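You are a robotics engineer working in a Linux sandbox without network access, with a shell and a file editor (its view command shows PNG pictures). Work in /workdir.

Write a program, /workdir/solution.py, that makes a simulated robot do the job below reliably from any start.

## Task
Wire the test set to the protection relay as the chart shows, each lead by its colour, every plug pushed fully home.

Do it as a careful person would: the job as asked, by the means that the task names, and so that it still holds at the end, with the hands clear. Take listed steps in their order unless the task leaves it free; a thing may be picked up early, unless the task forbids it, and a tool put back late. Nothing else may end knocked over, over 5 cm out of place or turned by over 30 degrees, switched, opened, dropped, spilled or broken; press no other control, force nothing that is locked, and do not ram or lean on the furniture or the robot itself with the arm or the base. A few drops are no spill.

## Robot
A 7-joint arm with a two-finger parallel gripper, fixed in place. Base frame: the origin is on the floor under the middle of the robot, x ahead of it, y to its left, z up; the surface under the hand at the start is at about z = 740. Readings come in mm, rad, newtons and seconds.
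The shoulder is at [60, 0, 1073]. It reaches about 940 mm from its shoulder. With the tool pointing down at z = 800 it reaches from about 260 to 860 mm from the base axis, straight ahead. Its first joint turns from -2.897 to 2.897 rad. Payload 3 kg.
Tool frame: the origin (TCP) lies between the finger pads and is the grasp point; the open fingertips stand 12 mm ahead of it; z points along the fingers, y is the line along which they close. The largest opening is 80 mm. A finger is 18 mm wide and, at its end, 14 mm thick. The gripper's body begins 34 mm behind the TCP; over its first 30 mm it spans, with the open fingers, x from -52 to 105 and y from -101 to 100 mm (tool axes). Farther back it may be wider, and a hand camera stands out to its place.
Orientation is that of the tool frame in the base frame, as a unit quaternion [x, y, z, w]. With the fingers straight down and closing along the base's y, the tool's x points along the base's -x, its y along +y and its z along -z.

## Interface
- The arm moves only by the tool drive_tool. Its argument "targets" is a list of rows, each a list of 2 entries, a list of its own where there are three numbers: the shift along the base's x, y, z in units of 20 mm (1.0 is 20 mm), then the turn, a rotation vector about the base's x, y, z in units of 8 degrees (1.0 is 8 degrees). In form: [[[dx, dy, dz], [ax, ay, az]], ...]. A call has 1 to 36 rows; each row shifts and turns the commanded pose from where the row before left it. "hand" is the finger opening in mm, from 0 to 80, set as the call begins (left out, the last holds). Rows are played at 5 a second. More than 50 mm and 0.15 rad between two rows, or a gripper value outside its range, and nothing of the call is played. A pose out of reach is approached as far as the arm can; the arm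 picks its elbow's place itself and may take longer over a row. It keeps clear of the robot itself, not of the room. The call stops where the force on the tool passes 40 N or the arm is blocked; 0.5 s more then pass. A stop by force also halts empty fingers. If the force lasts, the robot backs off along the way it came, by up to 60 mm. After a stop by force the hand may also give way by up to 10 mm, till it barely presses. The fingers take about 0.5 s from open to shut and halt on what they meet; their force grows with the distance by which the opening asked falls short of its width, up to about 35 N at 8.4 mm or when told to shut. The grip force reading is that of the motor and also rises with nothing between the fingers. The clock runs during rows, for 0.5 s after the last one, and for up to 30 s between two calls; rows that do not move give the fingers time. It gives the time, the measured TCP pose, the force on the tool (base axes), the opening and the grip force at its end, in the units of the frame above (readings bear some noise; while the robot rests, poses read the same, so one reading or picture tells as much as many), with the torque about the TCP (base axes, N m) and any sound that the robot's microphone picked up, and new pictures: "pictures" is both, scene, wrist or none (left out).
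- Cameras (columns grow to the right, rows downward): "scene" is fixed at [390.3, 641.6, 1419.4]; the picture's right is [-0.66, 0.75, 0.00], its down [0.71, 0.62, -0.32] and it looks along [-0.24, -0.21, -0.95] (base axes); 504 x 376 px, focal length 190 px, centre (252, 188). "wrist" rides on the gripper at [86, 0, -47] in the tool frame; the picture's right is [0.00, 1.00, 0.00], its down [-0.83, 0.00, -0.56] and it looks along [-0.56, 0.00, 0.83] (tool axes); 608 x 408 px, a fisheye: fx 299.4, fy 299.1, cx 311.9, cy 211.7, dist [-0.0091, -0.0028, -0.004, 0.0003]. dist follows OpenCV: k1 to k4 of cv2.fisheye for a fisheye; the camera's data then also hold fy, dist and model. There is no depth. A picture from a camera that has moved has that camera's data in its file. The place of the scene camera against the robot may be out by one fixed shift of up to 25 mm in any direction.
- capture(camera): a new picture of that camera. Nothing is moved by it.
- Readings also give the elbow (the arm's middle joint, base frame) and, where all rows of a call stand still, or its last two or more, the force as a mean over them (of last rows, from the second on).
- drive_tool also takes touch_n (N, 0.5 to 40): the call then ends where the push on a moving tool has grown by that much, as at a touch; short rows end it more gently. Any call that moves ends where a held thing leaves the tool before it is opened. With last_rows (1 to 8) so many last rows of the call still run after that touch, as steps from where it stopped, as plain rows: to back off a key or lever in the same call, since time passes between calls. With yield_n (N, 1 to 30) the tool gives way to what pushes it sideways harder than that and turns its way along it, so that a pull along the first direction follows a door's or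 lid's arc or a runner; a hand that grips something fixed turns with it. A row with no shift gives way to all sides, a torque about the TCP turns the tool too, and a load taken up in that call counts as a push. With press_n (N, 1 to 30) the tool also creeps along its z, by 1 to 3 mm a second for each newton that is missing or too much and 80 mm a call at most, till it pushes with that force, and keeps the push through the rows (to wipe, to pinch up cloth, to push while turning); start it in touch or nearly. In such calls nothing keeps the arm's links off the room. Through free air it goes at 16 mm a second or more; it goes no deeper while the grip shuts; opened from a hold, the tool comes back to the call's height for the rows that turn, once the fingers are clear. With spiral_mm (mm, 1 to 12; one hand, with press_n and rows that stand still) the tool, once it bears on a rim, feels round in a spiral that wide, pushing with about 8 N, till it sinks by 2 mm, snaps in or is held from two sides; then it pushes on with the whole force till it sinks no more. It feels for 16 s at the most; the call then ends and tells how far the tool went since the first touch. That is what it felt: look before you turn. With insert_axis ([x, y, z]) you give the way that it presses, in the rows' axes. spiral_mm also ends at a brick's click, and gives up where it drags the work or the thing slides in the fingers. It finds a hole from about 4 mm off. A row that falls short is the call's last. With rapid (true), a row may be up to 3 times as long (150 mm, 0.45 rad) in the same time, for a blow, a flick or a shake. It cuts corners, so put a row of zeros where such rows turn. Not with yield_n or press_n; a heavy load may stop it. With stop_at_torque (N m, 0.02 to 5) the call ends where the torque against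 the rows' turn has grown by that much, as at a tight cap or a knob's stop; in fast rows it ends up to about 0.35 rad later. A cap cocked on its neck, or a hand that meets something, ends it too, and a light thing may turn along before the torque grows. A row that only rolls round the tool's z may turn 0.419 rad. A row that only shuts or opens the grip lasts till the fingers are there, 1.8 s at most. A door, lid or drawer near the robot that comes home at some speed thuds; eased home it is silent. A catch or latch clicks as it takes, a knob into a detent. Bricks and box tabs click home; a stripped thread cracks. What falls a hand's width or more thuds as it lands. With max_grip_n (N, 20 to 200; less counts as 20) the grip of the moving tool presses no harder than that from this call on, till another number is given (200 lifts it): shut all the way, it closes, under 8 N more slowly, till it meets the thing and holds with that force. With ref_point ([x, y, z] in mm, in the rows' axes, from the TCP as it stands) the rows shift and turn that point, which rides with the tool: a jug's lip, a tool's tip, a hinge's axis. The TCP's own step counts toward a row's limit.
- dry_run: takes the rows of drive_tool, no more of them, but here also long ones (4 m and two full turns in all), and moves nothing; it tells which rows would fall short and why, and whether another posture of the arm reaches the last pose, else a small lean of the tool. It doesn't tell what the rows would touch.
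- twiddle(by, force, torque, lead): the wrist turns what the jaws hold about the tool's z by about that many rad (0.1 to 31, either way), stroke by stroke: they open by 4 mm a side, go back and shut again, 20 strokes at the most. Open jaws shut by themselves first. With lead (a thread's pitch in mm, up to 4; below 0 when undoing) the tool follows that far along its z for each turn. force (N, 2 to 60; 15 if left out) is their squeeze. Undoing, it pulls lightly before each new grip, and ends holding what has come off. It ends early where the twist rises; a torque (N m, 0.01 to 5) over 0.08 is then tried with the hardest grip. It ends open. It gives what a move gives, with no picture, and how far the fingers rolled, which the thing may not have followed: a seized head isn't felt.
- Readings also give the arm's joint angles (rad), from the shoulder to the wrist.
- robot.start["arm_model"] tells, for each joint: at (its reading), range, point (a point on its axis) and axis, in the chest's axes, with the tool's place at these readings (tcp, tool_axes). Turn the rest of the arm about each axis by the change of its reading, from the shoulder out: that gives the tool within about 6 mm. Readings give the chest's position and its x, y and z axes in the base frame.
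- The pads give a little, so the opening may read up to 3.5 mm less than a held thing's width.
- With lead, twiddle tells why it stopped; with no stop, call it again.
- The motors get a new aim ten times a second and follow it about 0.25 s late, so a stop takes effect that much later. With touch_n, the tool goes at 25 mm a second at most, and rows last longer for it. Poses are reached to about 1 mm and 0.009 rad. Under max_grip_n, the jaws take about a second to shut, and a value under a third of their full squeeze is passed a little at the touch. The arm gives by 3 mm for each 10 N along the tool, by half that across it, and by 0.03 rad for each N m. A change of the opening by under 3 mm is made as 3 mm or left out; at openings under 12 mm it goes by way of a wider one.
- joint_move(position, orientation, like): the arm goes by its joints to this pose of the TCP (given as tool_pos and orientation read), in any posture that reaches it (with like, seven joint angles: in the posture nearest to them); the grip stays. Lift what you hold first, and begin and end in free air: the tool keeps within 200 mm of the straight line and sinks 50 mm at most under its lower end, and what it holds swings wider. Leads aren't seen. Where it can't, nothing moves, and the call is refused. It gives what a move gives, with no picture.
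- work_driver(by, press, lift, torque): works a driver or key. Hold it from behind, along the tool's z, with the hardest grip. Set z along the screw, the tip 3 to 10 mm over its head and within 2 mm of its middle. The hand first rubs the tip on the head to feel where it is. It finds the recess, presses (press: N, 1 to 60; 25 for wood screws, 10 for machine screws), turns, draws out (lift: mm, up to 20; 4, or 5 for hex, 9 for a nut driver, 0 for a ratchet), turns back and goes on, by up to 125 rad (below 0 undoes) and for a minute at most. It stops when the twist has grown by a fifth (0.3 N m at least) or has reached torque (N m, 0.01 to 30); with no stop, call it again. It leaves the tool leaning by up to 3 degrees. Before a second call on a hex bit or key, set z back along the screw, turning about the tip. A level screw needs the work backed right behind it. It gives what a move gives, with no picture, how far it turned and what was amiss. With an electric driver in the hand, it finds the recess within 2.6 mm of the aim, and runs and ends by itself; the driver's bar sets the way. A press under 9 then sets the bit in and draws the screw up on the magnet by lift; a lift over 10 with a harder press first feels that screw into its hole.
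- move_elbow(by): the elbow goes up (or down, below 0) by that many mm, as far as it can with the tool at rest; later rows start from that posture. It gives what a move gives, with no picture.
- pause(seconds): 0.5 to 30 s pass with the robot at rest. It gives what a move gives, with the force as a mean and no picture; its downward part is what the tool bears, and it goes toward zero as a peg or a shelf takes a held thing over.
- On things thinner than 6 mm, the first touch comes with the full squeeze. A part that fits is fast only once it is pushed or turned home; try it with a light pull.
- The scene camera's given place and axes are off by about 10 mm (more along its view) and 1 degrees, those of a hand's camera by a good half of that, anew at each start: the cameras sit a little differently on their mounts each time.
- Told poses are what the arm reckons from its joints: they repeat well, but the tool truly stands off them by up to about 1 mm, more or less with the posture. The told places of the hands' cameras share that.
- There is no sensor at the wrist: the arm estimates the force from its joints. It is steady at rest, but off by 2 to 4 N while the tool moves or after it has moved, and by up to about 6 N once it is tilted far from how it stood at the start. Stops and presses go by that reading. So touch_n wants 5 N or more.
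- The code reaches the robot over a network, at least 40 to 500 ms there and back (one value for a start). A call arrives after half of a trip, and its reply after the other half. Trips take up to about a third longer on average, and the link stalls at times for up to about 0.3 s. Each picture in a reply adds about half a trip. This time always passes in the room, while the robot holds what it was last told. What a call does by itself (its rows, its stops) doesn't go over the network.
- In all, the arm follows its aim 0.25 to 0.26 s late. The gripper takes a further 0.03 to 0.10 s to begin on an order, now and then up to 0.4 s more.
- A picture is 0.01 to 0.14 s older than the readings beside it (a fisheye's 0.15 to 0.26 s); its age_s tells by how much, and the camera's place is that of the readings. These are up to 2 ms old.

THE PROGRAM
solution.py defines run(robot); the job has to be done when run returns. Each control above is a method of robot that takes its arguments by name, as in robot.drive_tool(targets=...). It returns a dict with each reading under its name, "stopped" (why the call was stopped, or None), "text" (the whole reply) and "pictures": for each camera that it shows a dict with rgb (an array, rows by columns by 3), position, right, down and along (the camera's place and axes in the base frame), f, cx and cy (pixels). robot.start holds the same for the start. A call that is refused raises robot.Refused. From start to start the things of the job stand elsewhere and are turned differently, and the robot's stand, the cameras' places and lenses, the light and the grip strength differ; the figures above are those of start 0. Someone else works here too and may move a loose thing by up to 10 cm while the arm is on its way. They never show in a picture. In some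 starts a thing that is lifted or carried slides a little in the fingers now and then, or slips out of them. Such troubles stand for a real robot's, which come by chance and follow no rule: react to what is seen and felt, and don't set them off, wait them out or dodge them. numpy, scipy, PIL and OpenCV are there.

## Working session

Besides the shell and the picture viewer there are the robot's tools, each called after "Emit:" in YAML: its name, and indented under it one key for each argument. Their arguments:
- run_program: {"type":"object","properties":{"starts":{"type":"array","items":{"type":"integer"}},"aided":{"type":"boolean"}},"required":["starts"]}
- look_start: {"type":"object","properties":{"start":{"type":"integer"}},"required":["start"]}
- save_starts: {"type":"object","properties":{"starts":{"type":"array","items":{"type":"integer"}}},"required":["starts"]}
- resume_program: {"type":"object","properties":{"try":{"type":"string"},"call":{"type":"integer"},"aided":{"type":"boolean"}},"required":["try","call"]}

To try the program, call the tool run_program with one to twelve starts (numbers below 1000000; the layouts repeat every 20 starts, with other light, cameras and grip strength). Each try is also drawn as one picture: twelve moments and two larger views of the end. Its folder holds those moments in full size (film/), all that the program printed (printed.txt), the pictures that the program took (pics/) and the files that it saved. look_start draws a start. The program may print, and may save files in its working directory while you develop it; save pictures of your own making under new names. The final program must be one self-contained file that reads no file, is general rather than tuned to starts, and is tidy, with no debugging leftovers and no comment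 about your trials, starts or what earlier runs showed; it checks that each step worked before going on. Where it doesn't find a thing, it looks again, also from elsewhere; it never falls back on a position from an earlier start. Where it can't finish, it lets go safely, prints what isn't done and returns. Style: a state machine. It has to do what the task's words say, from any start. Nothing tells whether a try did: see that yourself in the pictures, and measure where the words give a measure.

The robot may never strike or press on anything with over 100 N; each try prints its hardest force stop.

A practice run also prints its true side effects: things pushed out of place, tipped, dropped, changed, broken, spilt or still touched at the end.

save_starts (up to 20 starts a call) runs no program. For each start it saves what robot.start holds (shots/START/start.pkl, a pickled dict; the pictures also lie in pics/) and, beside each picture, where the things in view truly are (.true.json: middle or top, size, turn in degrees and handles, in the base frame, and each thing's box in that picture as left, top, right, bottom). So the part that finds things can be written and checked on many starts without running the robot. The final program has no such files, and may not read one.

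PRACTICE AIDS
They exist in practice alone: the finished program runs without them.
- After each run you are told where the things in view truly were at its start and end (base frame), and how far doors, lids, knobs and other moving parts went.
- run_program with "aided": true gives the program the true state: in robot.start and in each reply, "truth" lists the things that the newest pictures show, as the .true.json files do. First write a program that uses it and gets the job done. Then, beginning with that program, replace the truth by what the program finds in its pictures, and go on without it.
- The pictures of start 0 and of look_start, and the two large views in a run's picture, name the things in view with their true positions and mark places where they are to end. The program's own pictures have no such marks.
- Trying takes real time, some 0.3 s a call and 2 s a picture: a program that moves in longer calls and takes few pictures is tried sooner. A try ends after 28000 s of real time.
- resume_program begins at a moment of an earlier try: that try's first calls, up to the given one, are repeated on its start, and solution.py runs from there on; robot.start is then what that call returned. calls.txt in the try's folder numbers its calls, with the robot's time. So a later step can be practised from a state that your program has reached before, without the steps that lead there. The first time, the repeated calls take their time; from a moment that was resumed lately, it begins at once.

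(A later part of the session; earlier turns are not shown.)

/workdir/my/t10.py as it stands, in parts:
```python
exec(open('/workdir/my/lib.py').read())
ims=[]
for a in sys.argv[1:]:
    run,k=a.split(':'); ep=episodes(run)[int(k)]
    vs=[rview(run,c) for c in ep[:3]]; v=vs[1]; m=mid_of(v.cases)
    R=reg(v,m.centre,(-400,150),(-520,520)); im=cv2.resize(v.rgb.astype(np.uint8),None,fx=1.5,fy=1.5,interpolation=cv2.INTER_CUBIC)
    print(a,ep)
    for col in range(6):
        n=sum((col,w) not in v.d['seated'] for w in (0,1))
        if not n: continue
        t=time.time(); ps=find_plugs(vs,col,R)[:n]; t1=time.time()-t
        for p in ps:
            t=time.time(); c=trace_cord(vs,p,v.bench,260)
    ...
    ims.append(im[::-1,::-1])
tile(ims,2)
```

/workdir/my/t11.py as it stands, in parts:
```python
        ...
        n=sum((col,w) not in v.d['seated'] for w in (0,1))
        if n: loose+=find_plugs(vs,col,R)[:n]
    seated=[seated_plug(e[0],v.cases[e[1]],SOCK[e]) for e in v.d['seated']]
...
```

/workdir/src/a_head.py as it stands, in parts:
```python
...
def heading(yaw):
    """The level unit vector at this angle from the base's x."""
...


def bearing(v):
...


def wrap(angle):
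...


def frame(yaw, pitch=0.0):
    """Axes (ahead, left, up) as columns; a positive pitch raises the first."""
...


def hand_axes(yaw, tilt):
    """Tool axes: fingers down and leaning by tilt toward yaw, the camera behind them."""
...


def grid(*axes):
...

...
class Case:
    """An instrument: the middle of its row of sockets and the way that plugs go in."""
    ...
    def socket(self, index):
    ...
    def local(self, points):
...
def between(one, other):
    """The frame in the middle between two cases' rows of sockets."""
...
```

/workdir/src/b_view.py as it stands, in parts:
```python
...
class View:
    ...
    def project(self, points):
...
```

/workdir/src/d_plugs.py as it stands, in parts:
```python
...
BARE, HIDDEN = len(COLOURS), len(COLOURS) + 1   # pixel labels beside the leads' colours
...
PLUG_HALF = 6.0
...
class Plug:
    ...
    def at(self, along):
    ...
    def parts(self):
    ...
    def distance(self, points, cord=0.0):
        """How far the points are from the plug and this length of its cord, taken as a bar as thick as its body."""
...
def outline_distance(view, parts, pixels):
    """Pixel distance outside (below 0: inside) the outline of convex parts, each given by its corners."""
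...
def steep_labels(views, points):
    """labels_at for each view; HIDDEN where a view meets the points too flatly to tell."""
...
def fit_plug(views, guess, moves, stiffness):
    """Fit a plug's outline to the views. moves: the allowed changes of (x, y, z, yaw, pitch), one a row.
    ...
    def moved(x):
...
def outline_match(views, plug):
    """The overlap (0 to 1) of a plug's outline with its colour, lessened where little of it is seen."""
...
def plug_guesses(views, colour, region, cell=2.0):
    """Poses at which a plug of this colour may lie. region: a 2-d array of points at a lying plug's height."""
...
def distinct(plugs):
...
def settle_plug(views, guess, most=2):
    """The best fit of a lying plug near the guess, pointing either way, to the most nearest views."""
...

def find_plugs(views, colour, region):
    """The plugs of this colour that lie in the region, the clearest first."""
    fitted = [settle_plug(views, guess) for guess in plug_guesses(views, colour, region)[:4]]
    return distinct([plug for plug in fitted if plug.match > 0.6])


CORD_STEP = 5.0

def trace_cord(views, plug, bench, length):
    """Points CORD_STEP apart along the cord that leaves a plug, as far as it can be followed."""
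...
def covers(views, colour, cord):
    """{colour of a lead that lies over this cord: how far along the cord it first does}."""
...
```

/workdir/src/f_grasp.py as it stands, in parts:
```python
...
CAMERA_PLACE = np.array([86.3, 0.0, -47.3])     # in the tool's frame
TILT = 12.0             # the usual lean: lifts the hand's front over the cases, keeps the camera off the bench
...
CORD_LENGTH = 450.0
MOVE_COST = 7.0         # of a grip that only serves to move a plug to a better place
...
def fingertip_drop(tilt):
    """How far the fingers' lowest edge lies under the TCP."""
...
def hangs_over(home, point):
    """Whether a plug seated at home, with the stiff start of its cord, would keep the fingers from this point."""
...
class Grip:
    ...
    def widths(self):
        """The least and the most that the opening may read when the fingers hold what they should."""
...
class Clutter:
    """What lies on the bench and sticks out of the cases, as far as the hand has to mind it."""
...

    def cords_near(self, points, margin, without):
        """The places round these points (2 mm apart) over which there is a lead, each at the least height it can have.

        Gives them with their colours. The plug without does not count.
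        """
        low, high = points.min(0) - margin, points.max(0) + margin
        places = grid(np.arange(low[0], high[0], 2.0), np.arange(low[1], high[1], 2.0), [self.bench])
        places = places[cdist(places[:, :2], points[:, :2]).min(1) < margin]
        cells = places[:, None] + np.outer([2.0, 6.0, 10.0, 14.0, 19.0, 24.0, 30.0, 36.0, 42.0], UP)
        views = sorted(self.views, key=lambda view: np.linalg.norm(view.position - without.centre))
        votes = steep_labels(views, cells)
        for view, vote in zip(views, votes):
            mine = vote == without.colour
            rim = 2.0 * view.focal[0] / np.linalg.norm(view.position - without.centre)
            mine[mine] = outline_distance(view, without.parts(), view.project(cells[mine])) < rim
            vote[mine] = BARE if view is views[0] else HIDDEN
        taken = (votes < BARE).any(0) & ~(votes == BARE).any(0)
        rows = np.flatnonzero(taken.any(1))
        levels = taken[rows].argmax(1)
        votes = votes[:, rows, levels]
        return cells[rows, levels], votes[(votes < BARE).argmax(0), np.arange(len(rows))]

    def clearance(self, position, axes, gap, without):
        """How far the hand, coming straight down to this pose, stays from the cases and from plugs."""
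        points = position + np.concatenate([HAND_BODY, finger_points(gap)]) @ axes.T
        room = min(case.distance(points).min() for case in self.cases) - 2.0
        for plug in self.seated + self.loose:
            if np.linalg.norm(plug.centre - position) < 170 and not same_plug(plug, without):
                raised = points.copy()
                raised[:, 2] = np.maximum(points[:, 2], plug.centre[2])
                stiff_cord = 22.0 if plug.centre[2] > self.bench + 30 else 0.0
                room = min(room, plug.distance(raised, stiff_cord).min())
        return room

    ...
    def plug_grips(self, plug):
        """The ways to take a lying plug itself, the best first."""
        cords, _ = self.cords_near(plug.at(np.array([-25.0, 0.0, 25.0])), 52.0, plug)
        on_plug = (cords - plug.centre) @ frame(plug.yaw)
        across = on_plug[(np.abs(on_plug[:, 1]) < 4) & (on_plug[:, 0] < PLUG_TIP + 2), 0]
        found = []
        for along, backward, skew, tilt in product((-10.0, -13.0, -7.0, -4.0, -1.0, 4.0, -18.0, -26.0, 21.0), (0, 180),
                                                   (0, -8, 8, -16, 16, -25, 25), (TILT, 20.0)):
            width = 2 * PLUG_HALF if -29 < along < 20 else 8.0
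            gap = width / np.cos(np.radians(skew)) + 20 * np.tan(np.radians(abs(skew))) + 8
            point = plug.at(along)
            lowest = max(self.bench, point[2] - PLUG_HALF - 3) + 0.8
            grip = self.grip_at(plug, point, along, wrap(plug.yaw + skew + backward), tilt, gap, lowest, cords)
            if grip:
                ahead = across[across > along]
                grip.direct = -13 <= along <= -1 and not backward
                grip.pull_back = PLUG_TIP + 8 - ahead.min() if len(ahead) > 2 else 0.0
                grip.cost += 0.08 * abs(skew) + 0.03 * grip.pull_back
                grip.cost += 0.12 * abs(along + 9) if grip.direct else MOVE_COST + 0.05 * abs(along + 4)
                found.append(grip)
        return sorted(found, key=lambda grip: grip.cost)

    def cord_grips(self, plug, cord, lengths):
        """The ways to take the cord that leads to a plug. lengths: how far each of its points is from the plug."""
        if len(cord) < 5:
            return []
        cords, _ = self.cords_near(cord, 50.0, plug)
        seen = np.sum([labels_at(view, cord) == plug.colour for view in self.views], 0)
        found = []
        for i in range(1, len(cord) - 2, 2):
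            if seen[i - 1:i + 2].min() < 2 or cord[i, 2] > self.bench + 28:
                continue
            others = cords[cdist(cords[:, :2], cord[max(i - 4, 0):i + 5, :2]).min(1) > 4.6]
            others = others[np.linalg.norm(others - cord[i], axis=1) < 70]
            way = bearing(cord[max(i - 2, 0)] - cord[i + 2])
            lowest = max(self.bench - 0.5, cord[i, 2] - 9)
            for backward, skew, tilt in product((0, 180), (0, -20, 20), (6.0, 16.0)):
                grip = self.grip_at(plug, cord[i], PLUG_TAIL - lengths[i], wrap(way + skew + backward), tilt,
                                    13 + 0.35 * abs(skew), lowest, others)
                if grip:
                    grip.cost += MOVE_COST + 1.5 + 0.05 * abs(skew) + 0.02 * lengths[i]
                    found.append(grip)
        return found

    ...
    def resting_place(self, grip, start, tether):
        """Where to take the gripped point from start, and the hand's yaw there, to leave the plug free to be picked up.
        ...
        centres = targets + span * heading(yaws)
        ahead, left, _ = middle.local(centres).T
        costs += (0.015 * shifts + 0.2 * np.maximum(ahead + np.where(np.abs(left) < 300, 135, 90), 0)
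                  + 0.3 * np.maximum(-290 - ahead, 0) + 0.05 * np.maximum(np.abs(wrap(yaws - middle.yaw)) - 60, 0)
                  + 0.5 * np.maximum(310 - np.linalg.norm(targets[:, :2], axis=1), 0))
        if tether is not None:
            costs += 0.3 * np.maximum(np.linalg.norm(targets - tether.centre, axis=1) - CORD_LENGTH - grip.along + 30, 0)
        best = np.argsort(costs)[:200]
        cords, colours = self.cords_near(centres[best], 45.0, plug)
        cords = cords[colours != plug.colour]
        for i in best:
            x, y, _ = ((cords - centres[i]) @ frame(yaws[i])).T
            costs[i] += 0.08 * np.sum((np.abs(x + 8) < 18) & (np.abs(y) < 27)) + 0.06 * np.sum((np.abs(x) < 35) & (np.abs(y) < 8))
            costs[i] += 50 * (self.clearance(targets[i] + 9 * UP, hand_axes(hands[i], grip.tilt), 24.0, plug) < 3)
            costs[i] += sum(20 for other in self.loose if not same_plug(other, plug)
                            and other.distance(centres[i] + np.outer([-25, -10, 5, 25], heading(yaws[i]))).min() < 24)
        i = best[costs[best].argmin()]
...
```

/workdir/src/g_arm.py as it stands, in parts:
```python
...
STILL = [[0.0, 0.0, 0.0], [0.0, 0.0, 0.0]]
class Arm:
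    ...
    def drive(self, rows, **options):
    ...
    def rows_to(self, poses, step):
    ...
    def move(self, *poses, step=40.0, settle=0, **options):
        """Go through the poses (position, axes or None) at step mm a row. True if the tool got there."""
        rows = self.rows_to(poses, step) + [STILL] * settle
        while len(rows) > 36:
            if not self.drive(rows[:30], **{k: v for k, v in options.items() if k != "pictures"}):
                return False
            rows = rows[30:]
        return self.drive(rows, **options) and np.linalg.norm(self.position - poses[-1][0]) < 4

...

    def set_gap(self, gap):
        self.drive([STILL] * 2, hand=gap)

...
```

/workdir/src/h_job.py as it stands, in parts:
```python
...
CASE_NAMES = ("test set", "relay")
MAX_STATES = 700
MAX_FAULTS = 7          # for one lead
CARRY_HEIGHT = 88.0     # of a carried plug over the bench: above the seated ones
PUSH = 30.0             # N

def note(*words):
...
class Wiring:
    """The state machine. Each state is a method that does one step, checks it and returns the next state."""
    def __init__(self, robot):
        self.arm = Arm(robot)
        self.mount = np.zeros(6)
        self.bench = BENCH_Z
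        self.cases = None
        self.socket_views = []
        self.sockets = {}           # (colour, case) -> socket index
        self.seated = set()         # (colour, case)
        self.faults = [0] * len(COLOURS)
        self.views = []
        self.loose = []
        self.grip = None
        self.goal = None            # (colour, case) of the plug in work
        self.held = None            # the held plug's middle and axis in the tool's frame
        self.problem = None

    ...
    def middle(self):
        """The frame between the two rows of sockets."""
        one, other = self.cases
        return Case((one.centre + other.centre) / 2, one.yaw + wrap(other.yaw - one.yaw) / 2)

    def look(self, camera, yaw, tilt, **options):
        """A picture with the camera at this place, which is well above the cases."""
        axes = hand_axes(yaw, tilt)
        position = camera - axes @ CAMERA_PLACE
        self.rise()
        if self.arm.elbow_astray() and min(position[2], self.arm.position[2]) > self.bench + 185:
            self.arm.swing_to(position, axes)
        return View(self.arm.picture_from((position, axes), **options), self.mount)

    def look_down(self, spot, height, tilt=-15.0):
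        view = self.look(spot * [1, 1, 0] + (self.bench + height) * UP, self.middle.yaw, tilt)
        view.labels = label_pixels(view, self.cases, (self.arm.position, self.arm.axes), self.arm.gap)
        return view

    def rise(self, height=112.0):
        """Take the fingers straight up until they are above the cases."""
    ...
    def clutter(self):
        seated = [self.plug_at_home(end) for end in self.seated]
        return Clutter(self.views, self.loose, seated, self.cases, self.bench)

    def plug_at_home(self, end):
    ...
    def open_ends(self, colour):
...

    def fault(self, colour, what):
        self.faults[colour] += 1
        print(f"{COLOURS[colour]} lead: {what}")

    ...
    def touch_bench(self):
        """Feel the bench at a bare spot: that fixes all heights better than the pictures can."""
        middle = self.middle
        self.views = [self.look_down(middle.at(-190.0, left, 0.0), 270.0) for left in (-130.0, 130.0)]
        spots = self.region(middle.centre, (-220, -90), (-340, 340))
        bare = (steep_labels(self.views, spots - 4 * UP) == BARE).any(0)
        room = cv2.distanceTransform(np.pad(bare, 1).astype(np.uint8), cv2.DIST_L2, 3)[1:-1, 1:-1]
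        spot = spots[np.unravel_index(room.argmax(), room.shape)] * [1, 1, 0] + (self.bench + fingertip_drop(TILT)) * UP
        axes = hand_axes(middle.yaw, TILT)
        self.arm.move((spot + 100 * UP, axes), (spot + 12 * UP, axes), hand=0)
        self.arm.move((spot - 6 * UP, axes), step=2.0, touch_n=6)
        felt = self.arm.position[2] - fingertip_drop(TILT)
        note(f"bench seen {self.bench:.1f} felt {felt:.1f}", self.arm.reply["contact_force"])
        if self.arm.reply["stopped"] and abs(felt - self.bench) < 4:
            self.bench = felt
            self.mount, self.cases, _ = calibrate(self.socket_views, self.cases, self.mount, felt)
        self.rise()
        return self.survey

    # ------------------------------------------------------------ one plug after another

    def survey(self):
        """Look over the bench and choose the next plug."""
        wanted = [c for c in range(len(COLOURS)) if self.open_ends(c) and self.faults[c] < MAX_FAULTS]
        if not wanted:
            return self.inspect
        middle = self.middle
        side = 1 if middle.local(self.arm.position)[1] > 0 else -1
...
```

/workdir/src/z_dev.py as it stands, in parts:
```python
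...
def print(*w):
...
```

View /workdir/my/t.png

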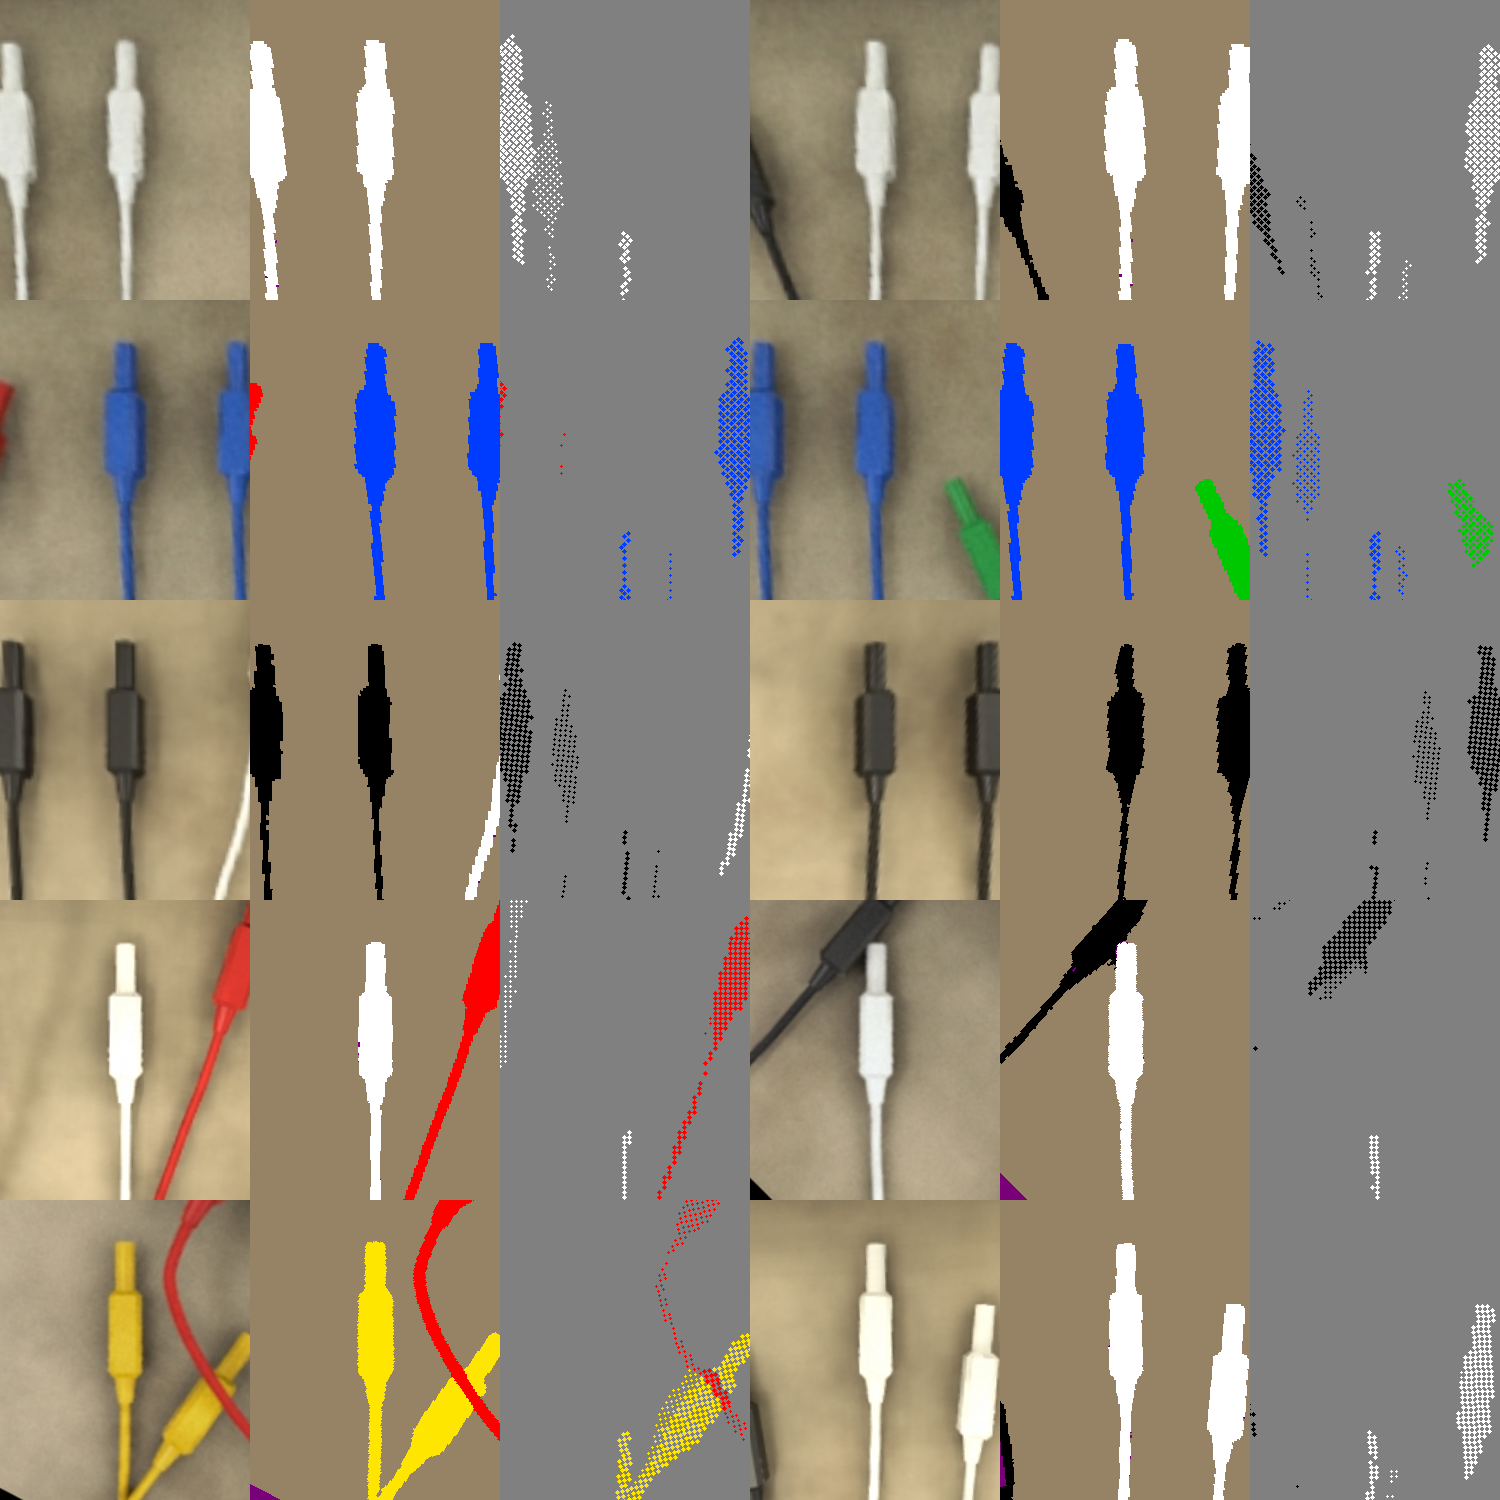

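```bash
cd /workdir; python3 - <<'E'
p='src/f_grasp.py'; s=open(p).read()
old=s[s.index('    def cords_near('):s.index('    def clearance(')]
new='''    def cords_near(self, points, margin):
        """The places round these points (2 mm apart) over which there is a cord, each at the least height it can have.

        Gives them with their colours. Loose plugs are left out.
        """
        low, high = points.min(0) - margin, points.max(0) + margin
        places = grid(np.arange(low[0], high[0], 2.0), np.arange(low[1], high[1], 2.0), [self.bench])
        places = places[cdist(places[:, :2], points[:, :2]).min(1) < margin]
        cells = places[:, None] + np.outer([2.0, 6.0, 10.0, 14.0, 19.0, 24.0, 30.0, 36.0, 42.0], UP)
        votes = steep_labels(self.views, cells)
        for plug in self.loose:
            if plug.match > 0 and plug.distance(points).min() < margin + 60:
                nearest = min(self.views, key=lambda view: np.linalg.norm(view.position - plug.centre))
                for view, vote in zip(self.views, votes):
                    mine = vote == plug.colour
                    rim = 2.0 * view.focal[0] / np.linalg.norm(view.position - plug.centre)
                    mine[mine] = outline_distance(view, plug.parts(), view.project(cells[mine])) < rim
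                    vote[mine] = BARE if view is nearest else HIDDEN
        taken = (votes < BARE).any(0) & ~(votes == BARE).any(0)
        rows = np.flatnonzero(taken.any(1))
        levels = taken[rows].argmax(1)
        votes = votes[:, rows, levels]
        return cells[rows, levels], votes[(votes < BARE).argmax(0), np.arange(len(rows))]

'''
s=s.replace(old,new)
s=s.replace("52.0, plug)","52.0)").replace("self.cords_near(centres[best], 45.0, plug)","self.cords_near(centres[best], 45.0)")
s=s.replace('''        cords, _ = self.cords_near(cord, 50.0, plug)
''','''        cords, colours = self.cords_near(cord, 50.0)
''')
s=s.replace('''            others = cords[cdist(cords[:, :2], cord[max(i - 4, 0):i + 5, :2]).min(1) > 4.6]
            others = others[np.linalg.norm(others - cord[i], axis=1) < 70]
''','''            itself = (colours == plug.colour) & (cdist(cords[:, :2], cord[max(i - 4, 0):i + 5, :2]).min(1) < 4.4)
            others = cords[~itself & (np.linalg.norm(cords - cord[i], axis=1) < 70)]
''')
old=s[s.index('        for along, backward, skew, tilt in product((-10.0'):s.index('            point = plug.at(along)')]
new='''        for along, backward, skew, (tilt, play) in product((-10.0, -13.0, -7.0, -4.0, -1.0, 4.0, -18.0, -26.0, 21.0),
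                                                           (0, 180), (0, -8, 8, -16, 16, -25, 25),
                                                           ((TILT, 8.0), (TILT, 5.0), (20.0, 7.0))):
            width = 2 * PLUG_HALF if -29 < along < 20 else 8.0
            gap = width / np.cos(np.radians(skew)) + 20 * np.tan(np.radians(abs(skew))) + play
'''
s=s.replace(old,new)
s=s.replace("grip.cost += 0.08 * abs(skew) + 0.03 * grip.pull_back","grip.cost += 0.08 * abs(skew) + 0.3 * (8 - play) + 0.03 * grip.pull_back")
open(p,'w').write(s)

p='src/d_plugs.py'; s=open(p).read()
old=s[s.index('def find_plugs('):s.index('CORD_STEP = 5.0')]
new='''def find_plugs(views, colour, region, count):
    """Up to count plugs of this colour that lie in the region, on the bench or else on a heap of cords."""
    found = []
    for lift in (0.0, 10.0, 20.0):
        guesses = [guess for guess in plug_guesses(views, colour, region + lift * UP)
                   if all(plug.distance(guess.centre) > 3 for plug in found)]
        fitted = [settle_plug(views, guess) for guess in guesses[:4]]
        found = distinct(found + [plug for plug in fitted if plug.match > 0.62 and plug.centre[2] < region[0, 0, 2] + 30])
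        if len(found) >= count:
            break
    return found[:count]


'''
s=s.replace(old,new)
open(p,'w').write(s)

p='src/h_job.py'; s=open(p).read()
head=s[:s.index('    # ------------------------------------------------------------ one plug after another')]
head=head.replace('MAX_FAULTS = 7          # for one lead\n','').replace("PUSH = 30.0 ","PUSH = 29.0 ")
head=head.replace('''        self.faults = [0] * len(COLOURS)
''','''        self.faults = [0.0] * len(COLOURS)
        self.patience = 5.0         # faults after which a lead is left until the others are done
        self.failed = []            # places at which a grip came to nothing
        self.doubtful = []          # seated plugs that are to be pressed again
''')
head=head.replace('''        """The frame between the two rows of sockets."""
        one, other = self.cases
        return Case((one.centre + other.centre) / 2, one.yaw + wrap(other.yaw - one.yaw) / 2)''','''        return between(*self.cases)''')
head=head.replace('''        position = camera - axes @ CAMERA_PLACE
''','''        position = camera - axes @ CAMERA_PLACE
        position[:2] *= min(1.0, 800.0 / np.linalg.norm(position[:2]))
''')
head=head.replace('''    def look_down(self, spot, height, tilt=-15.0):
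        view = self.look(spot * [1, 1, 0] + (self.bench + height) * UP, self.middle.yaw, tilt)''','''    def look_down(self, spot, height):
        view = self.look(spot * [1, 1, 0] + (self.bench + height) * UP, self.middle.yaw, -15.0, hand=0)''')
head=head.replace("return Clutter(self.views, self.loose, seated, self.cases, self.bench)","return Clutter(self.views, self.loose, seated, self.cases, self.bench, self.failed)")
head=head.replace('''    def fault(self, colour, what):
        self.faults[colour] += 1
''','''    def seated_end(self, colour):
        return next((self.plug_at_home(end) for end in self.seated if end[0] == colour), None)

    def partner(self, plug):
        """The other plug of the same lead, if it is known."""
        return self.seated_end(plug.colour) or next((p for p in self.loose if p.colour == plug.colour and p is not plug), None)

    def fault(self, colour, what, weight=1.0):
        self.faults[colour] += weight
''')
head=head.replace("(spot + 12 * UP, axes), hand=0)","(spot + 12 * UP, axes))")
tail='''    # ------------------------------------------------------------ choosing the next plug

    def survey(self):
        """Look over the bench and choose the next plug, and whether it goes to its socket or out of the way."""
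        wanted = [c for c in range(len(COLOURS)) if self.open_ends(c) and self.faults[c] < self.patience]
        if not wanted:
            return self.inspect
        middle = self.middle
        region = self.region(middle.centre, (-420, 150), (-520, 520))
        first = [(-160, 260), (-195, 0), (-240, -240)][::1 if middle.local(self.arm.position)[1] > 0 else -1]
        aside = 25.0 * heading(137.0 * sum(self.faults))
        self.views = []
        for places in (first, [(-130, -130), (-300, 130)], [(-70, 380), (-110, 130), (-320, -130), (-100, -360)]):
            self.views += [self.look_down(middle.at(ahead, left, 0.0) + aside * (places is not first), 270.0)
                           for ahead, left in places]
            self.loose = [plug for c in wanted for plug in find_plugs(self.views, c, region, len(self.open_ends(c)))]
            if len(self.loose) == sum(len(self.open_ends(c)) for c in wanted):
                break
        self.loose += self.hidden_plugs(wanted)
        choices = self.choices()
        if not choices:
            for colour in wanted:
                self.fault(colour, "no place was found at which it can be taken", 3.0)
            return self.survey
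        _, self.grip, self.goal = min(choices, key=lambda choice: choice[0])
        return self.look_closely

    def hidden_plugs(self, colours):
        """A plug that cannot be seen is taken to lie where its cord is lost from sight."""
        hidden = []
        for colour in colours:
            known = [plug for plug in self.loose + [self.seated_end(colour)] if plug and plug.colour == colour]
            if len(known) == 1:
                cord = trace_cord(self.views, known[0], self.bench, CORD_LENGTH)
                way = bearing(cord[-1] - cord[max(len(cord) - 6, 0)])
                hidden.append(Plug(colour, cord[-1] + (CORD_LENGTH + 35 - CORD_STEP * len(cord)) * heading(way), way))
        return hidden

    def choices(self):
        """(cost, grip, end) for each thing that may be done next; end is None where a plug is only to be moved.

        A lead that is begun is finished first. No plug is seated over a loose one, which is moved away before.
        """
        clutter, middle, choices = self.clutter(), self.middle, []
        best = {id(plug): next(iter(clutter.grips(plug, self.partner(plug))), None) for plug in self.loose}
        waiting = self.covered_leads()
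        for plug in self.loose:
            grip, partner, ends = best[id(plug)], self.partner(plug), self.open_ends(plug.colour)
            note(COLOURS[plug.colour], middle.local(plug.centre).round().tolist(), round(wrap(plug.yaw - middle.yaw)),
                 f"match {plug.match:.2f}", grip and f"cost {grip.cost:.1f}", plug.colour in waiting)
            for end in ends if grip else ():
                home = self.plug_at_home(end)
                under = [best[id(other)] for other in self.loose if other is not plug and best[id(other)]
                         and hangs_over(home, other.at(10.0 if other is partner else -10.0))]
                cost = grip.cost + 2 * self.faults[plug.colour] + MOVE_COST * len(under)
                if len(ends) == 2:
                    other_home = self.plug_at_home((plug.colour, 1 - end[1]))
                    cost += 25 + 15 * (plug.colour in waiting) + 0.012 * abs(middle.local(plug.centre)[1])
                    cost += MOVE_COST * sum(other.colour != plug.colour and hangs_over(other_home, other.at(-10.0))
                                            for other in self.loose)
                    if partner is not None:
                        crossed = (plug.centre - partner.centre) @ (home.centre - other_home.centre) < 0
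                        cost += 2 * crossed + 0.04 * max(np.linalg.norm(home.centre - partner.centre) - 320, 0)
                choices.append((cost, under[0], None) if under and grip.direct else (cost, grip, end))
        return choices

    def covered_leads(self):
        """The loose leads that would drag another loose one along, as that lies over them nearer to their plugs."""
        first = np.full((len(COLOURS), len(COLOURS)), np.inf)
        for plug in self.loose:
            if plug.match > 0:
                cord = trace_cord(self.views, plug, self.bench, 220.0)
                for upper, along in covers(self.views, plug.colour, cord).items():
                    first[plug.colour, upper] = min(first[plug.colour, upper], along)
        return {lower for lower, upper in np.argwhere(first < first.T).tolist() if self.open_ends(upper)}

    def look_closely(self):
        """From straight above: measure the chosen plug and what lies round it."""
        seen, spot = self.grip.plug, self.grip.point
        view = self.look_down(spot, 190.0)
        self.views.append(view)
        plug, measured = seen, seen.match > 0 and np.linalg.norm(seen.centre - spot) < 90
        if measured:
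            plug = settle_plug(self.views, seen, most=4)
            measured = outline_match([view], plug) > 0.55
            if not measured and not self.grip.on_cord:
                self.fault(seen.colour, "its plug is not where it was seen")
                self.failed.append(spot)
                return self.survey
            self.loose = [plug if other is seen else other for other in self.loose]
        grips = [grip for grip in self.clutter().grips(plug, self.partner(plug))
                 if (measured or grip.on_cord) and np.linalg.norm(grip.point - spot) < 120]
        if not grips:
            self.fault(seen.colour, "there is no room for the hand at its plug")
            self.failed.append(spot)
            return self.survey
        self.grip = grips[0]
        g = self.grip
        note(COLOURS[plug.colour], self.goal, self.middle.local(plug.centre).round(1), f"yaw {wrap(plug.yaw - self.middle.yaw):.0f} pitch {plug.pitch:.0f} match {plug.match:.2f}",
             f"along {g.along} skew {wrap(g.yaw - plug.yaw):.0f} tilt {g.tilt} gap {g.gap:.0f} cost {g.cost:.1f} pull {g.pull_back:.0f}")
        return self.grasp

    # ------------------------------------------------------------ handling a plug

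    def come_down(self, position, axes, gap):
        """Lower the open fingers gently to a pose. Gives how far above it they stopped."""
        if self.arm.move((position * [1, 1, 0] + (self.bench + 112) * UP, axes), hand=gap):
            self.arm.move((position * [1, 1, 0] + (self.bench + 72) * UP, axes), step=20.0)
        if not self.arm.reply["stopped"]:
            self.arm.move((position, axes), step=5.0, touch_n=8)
        return float(np.linalg.norm(self.arm.position - position))

    def grasp(self):
        """Come down round the plug or its cord, shut, and check the width of what is held."""
        arm, grip, plug = self.arm, self.grip, self.grip.plug
        short = self.come_down(grip.position, grip.axes, grip.gap)
        note("short", round(short, 1), "gap", arm.gap, arm.reply["contact_force"])
        if short > 5.5:
            self.fault(plug.colour, "the hand met something on its way down")
            self.failed.append(grip.point)
            self.rise()
            return self.survey
        arm.set_gap(0)
        note("shut", arm.gap)
        if not grip.widths[0] < arm.gap < grip.widths[1]:
            self.fault(plug.colour, f"the fingers shut to {arm.gap:.0f} mm, not on the lead alone")
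            self.failed.append(grip.point)
            return self.let_go
        self.holding = True
        if not (grip.direct and self.goal):
            return self.put_down
        lying = abs(plug.centre[2] - self.bench - PLUG_HALF) < 1.8 and abs(plug.pitch) < 3
        pinch = grip.point * [1, 1, 0] + (self.bench + PLUG_HALF) * UP if lying else grip.point
        way = frame(grip.yaw, 0.0 if lying else plug.pitch)[:, 0]
        self.held = ((pinch - grip.along * way - arm.position) @ arm.axes * [1, 0, 1], way @ arm.axes)
        return self.carry

    def pose_for(self, centre, yaw):
        """The tool's pose that brings the held plug's middle to this place, the plug level if the hand can lean so."""
        middle, way = self.held
        axes = hand_axes(yaw, np.clip(np.degrees(np.arctan2(way[2], -way[0])), 9.0, 24.0))
        return centre - axes @ middle, axes

    def lift(self, height):
        """Draw the held plug out from under cords. Gives the poses that then take it up and away from the cases."""
        arm, grip, middle = self.arm, self.grip, self.middle
        if grip.pull_back:
            raised = arm.position + 6 * UP
            arm.move((raised, None), (raised - grip.pull_back * heading(grip.plug.yaw), None), step=6.0, touch_n=10)
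            grip.pull_back = 0.0
        position = arm.position * [1, 1, 0] + (self.bench + height) * UP
        too_near = middle.local(position)[0] + 85
        return [(position, None)] + [(position - too_near * middle.axes[:, 0], None)] * bool(too_near > 0)

    def carry(self):
        """Bring the plug over the seated ones and down in front of its socket."""
        arm, home = self.arm, self.plug_at_home(self.goal)
        above = self.pose_for(home.at(-45.0) + (CARRY_HEIGHT - SOCKET_HEIGHT) * UP, home.yaw)
        arrived = (arm.move(*self.lift(above[0][2] - self.bench), above, step=20.0)
                   and arm.move(self.pose_for(home.at(-27.0), home.yaw), step=10.0))
        note("gap", arm.gap, arm.reply["contact_force"])
        if arm.gap < self.grip.widths[0]:
            self.fault(home.colour, "the plug slipped in the fingers")
            return self.put_down if arm.gap > 1.2 else self.let_go
        if not arrived:
            self.fault(home.colour, "the plug could not be brought to its socket")
            return self.put_down
        return self.insert

    def insert(self):
        """Feel the plug into its socket and push it until it snaps home."""
        arm, home = self.arm, self.plug_at_home(self.goal)
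        goal, axes = self.pose_for(home.centre, home.yaw)
        way = heading(home.yaw)
        arm.move((goal, axes), step=4.0, touch_n=6)
        first = (arm.position - goal) @ home.axes
        snapped = arm.heard("snap")
        if (arm.position - goal) @ way < -14:
            snapped = arm.push(way, PUSH, spiral_mm=6) or snapped
        for _ in range(2):
            if not snapped and (arm.position - goal) @ way > -16:
                snapped = arm.push(way, PUSH)
        depth = (arm.position - goal) @ way
        note("touch", first.round(1), "end", ((arm.position - goal) @ home.axes).round(1), "snap", snapped, "gap", arm.gap, arm.reply["contact_force"])
        if snapped and depth > -8:
            self.seated.add(self.goal)
            return self.let_go
        self.fault(home.colour, "the plug did not go home")
        arm.move((arm.position - max(depth + 34, 10) * way, None), step=5.0)
        return self.put_down

    def put_down(self):
        """Lay the held plug on a free spot, or drag it there by its cord."""
        arm, grip = self.arm, self.grip
        target, yaw = self.clutter().resting_place(grip, arm.position, self.seated_end(grip.plug.colour))
        note("to", self.middle.local(target).round(), round(yaw - self.middle.yaw))
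        axes = hand_axes(yaw, grip.tilt)
        lowest = self.bench + 1.5 + fingertip_drop(grip.tilt)
        position = target + axes[:, 2] * (lowest - target[2]) / axes[2, 2]
        if grip.on_cord:
            arm.move((arm.position + 20 * UP, None), (position + 20 * UP, axes), step=10.0, touch_n=9)
        else:
            height = CARRY_HEIGHT if arm.position[2] > self.bench + 40 else 55.0
            arm.move(*self.lift(height), (position * [1, 1, 0] + (self.bench + height) * UP, axes),
                     (position + 25 * UP, axes), step=15.0)
        note("left", (arm.position - position).round(), arm.gap, arm.reply["contact_force"])
        arm.move((arm.position * [1, 1, 0] + lowest * UP, None), step=5.0, touch_n=6)
        self.faults[grip.plug.colour] += 0.5
        return self.let_go

    def let_go(self):
        self.arm.set_gap(max(self.arm.gap + 9.5, 14.0))
        self.holding = False
        self.rise()
        return self.survey

    # ------------------------------------------------------------ the end

    def inspect(self):
        """Look along both rows from above, and note the plugs that are not plainly home."""
        self.doubtful = []
        for which, case in enumerate(self.cases):
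            views = [self.look_down(case.at(-50.0, left, 0.0), 200.0) for left in (55.0, -55.0)]
            for end in sorted(end for end in self.seated if end[1] == which):
                home = self.plug_at_home(end)
                fit = fit_plug(views, home, np.array([[*home.axes[:, 0], 0, 0], [*home.axes[:, 1], 0, 0]]), [0.05, 0.5])
                out = (home.centre - fit.centre) @ home.axes[:, 0]
                note(end, round(out, 1), round(fit.match, 2))
                if out > 1.5 or fit.match < 0.7:
                    self.doubtful.append((end, float(np.clip(out, 0.0, 6.0))))
        return self.press

    def press(self):
        """Take hold of a doubtful plug in its socket and push it home; if it is not there, it is loose again."""
        if not self.doubtful:
            return self.review
        arm = self.arm
        end, out = self.doubtful.pop()
        home = self.plug_at_home(end)
        position = home.at(-12.0 - out / 2) + (fingertip_drop(TILT) - PLUG_HALF + 0.8) * UP
        short = self.come_down(position, hand_axes(home.yaw, TILT), 21.0)
        if short < 6:
            arm.set_gap(0)
            if arm.gap > 9:
                note("pressed", end, arm.push(heading(home.yaw), PUSH), ((arm.position - position) @ home.axes).round(1))
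            else:
                self.fault(end[0], "its plug has come out again")
                self.seated.remove(end)
        self.let_go()
        return self.press

    def review(self):
        """Go back to the leads that are not done, unless they have failed too often."""
        self.patience = 12.0
        if any(self.open_ends(c) and self.faults[c] < self.patience for c in range(len(COLOURS))):
            self.failed = []
            return self.survey
        return self.finish

    def finish(self):
        """Leave the hand empty and clear of the work, and say what is not done."""
        if self.holding:
            self.put_down()
            self.let_go()
        self.rise(200.0)
        missing = [f"{name} lead at the {CASE_NAMES[which]}" for colour, name in enumerate(COLOURS)
                   for which in (TEST_SET, RELAY) if (colour, which) not in self.seated]
        if missing:
            print("Not done:", "; ".join(missing) + (f" ({self.problem})" if self.problem else ""))
        else:
            print("All six leads are wired as the chart shows, every plug home.")
        return None


def run(robot):
    Wiring(robot).run()
'''
head=head.replace("        self.held = None            # the held","        self.holding = False\n        self.held = None            # the held")
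open(p,'w').write(head+tail)

p='src/g_arm.py'; s=open(p).read()
s=s.replace('''    def set_gap(self, gap):''','''    def heard(self, sound):
        return any(line.startswith("heard") and sound in line for line in self.reply["text"].splitlines())

    def push(self, way, force, **options):
        """Press along way with this force. True if something snapped in."""
        self.drive([STILL] * 9, press_n=force, insert_axis=way.tolist(), **options)
        return self.heard("snap")

    def set_gap(self, gap):''')
s=s.replace('''        rows = self.rows_to(poses, step) + [STILL] * settle
        while len(rows) > 36:''','''        rows = self.rows_to(poses, step) + [STILL] * settle
        while len(rows) > 36:''')
open(p,'w').write(s)
E
sed -i 's/find_plugs(vs,col,R)\[:n\]/find_plugs(vs,col,R,n)/' my/t10.py my/t11.py; sh my/build.sh && python3 my/t11.py 009_start0:0 009_start1:0 009_start2:9 009_start2:14 | cut -c1-150; python3 -m pyflakes solution.py 2>/dev/null | head
```

```text
009_start0:0 [13, 14, 15, 16]
   red [-104.  -76.  -39.] yaw -22 0.10s along -10.0 yaw -22 tilt 12.0 cost 0.3 pull 0 True 
   red [-86. -34. -39.] yaw -22 0.10s along -10.0 yaw -22 tilt 12.0 cost 0.3 pull 0 True 
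   yellow [ 40. 324. -37.] yaw -26 0.07s along -10.0 yaw -42 tilt 20.0 cost 2.6 pull 0 True 
   yellow [ 59. 364. -37.] yaw -27 0.07s along -10.0 yaw -35 tilt 12.0 cost 1.1 pull 0 True 
   blue [ -92. -136.  -39.] yaw -1 0.08s along -10.0 yaw -1 tilt 12.0 cost 0.1 pull 0 True 
   blue [ -93. -181.  -39.] yaw -1 0.08s along -10.0 yaw -1 tilt 12.0 cost 0.1 pull 0 True 
   black [-75. 142. -41.] yaw 19 0.07s along -10.0 yaw 19 tilt 12.0 cost 0.3 pull 0 True 
   black [-75. 193. -40.] yaw 13 0.07s along -10.0 yaw 13 tilt 12.0 cost 0.2 pull 0 True 
   green [-127. -266.  -38.] yaw 24 0.07s along -10.0 yaw 24 tilt 12.0 cost 0.4 pull 0 True 
   green [-145. -225.  -38.] yaw 24 0.07s along -10.0 yaw 24 tilt 12.0 cost 0.5 pull 0 True 
   white [-65.  44. -38.] yaw -4 0.08s along -10.0 yaw -4 tilt 12.0 cost 0.2 pull 0 True 
   white [-62.  88. -38.] yaw -1 0.08s along -10.0 yaw -1 tilt 12.0 cost 0.1 pull 0 True 
009_start1:0 [13, 14, 15, 16]
   red [-61. -85. -39.] yaw -15 0.09s along -10.0 yaw -15 tilt 12.0 cost 0.3 pull 0 True 
   red [-55. -40. -38.] yaw -15 0.09s along -10.0 yaw -15 tilt 12.0 cost 0.3 pull 0 True 
   yellow [ 10. 353. -40.] yaw 10 0.05s along -10.0 yaw -15 tilt 12.0 cost 2.3 pull 0 True 
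   yellow [ 11. 307. -40.] yaw 10 0.25s along -56.5 yaw 15 tilt 16.0 cost 9.9 pull 0 False -> [-156.  300.  -43.] 7 0.16s
   blue [-178. -136.  -39.] yaw -2 0.06s along -10.0 yaw -2 tilt 12.0 cost 3.2 pull 0 True 
   blue [-158. -109.  -39.] yaw -7 0.23s along -36.5 yaw -7 tilt 16.0 cost 9.7 pull 0 False -> [-228.  -84.  -43.] -20 0.15s
   black [-109.  146.  -40.] yaw 7 0.06s along -10.0 yaw 7 tilt 12.0 cost 0.2 pull 0 True 
   black [-104.  102.  -40.] yaw 6 0.07s along -10.0 yaw 6 tilt 12.0 cost 0.2 pull 0 True 
   green [-100. -285.  -40.] yaw -28 0.07s along -10.0 yaw -28 tilt 12.0 cost 0.4 pull 0 True 
   green [ -82. -245.  -40.] yaw -16 0.07s along -10.0 yaw -16 tilt 12.0 cost 0.3 pull 0 True 
   white [-87.   7. -37.] yaw -7 0.09s along -10.0 yaw -7 tilt 12.0 cost 0.2 pull 0 True 
   white [-62.  47. -37.] yaw -2 0.08s along -10.0 yaw -2 tilt 12.0 cost 0.1 pull 0 True 
009_start2:9 [152, 153, 154, 155]
   red [ -57. -117.  -38.] yaw -48 0.68s along -226.5 yaw -52 tilt 16.0 cost 15.2 pull 0 False -> [-204.  264.  -43.] -68 0.12s
   yellow [-97. 198. -37.] yaw -9 0.07s along -7.0 yaw -34 tilt 20.0 cost 8.0 pull 33 True 
   yellow [-86. 239. -41.] yaw 27 0.07s along -13.0 yaw 27 tilt 12.0 cost 2.5 pull 0 True 
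   blue [-131.  -36.  -29.] yaw -117 0.26s along -1.0 yaw -92 tilt 12.0 cost 9.1 pull 0 True 
   blue [ -59. -136.  -41.] yaw -54 0.66s along -166.5 yaw 68 tilt 16.0 cost 12.1 pull 0 False -> [-240.  252.  -43.] 73 0.11s
009_start2:14 [204, 205, 206, 207]
   red [ -55. -119.  -40.] yaw -48 0.70s along -216.5 yaw -58 tilt 16.0 cost 13.6 pull 0 False -> [-216.  252.  -43.] -72 0.11s
   yellow [-38. 177. -37.] yaw 0 0.66s along -196.5 yaw -18 tilt 16.0 cost 12.2 pull 0 False -> [-276.  252.  -43.] -20 0.08s
   blue [ -59. -139.  -40.] yaw -56 0.62s along -246.5 yaw 48 tilt 16.0 cost 15.5 pull 0 False -> [-348.  -96.  -43.] 56 0.10s
   blue [-191.  -68.  -32.] yaw -126 0.57s along -261.5 yaw 72 tilt 16.0 cost 14.1 pull 0 False -> [-240. -120.  -43.] 63 0.11s
```

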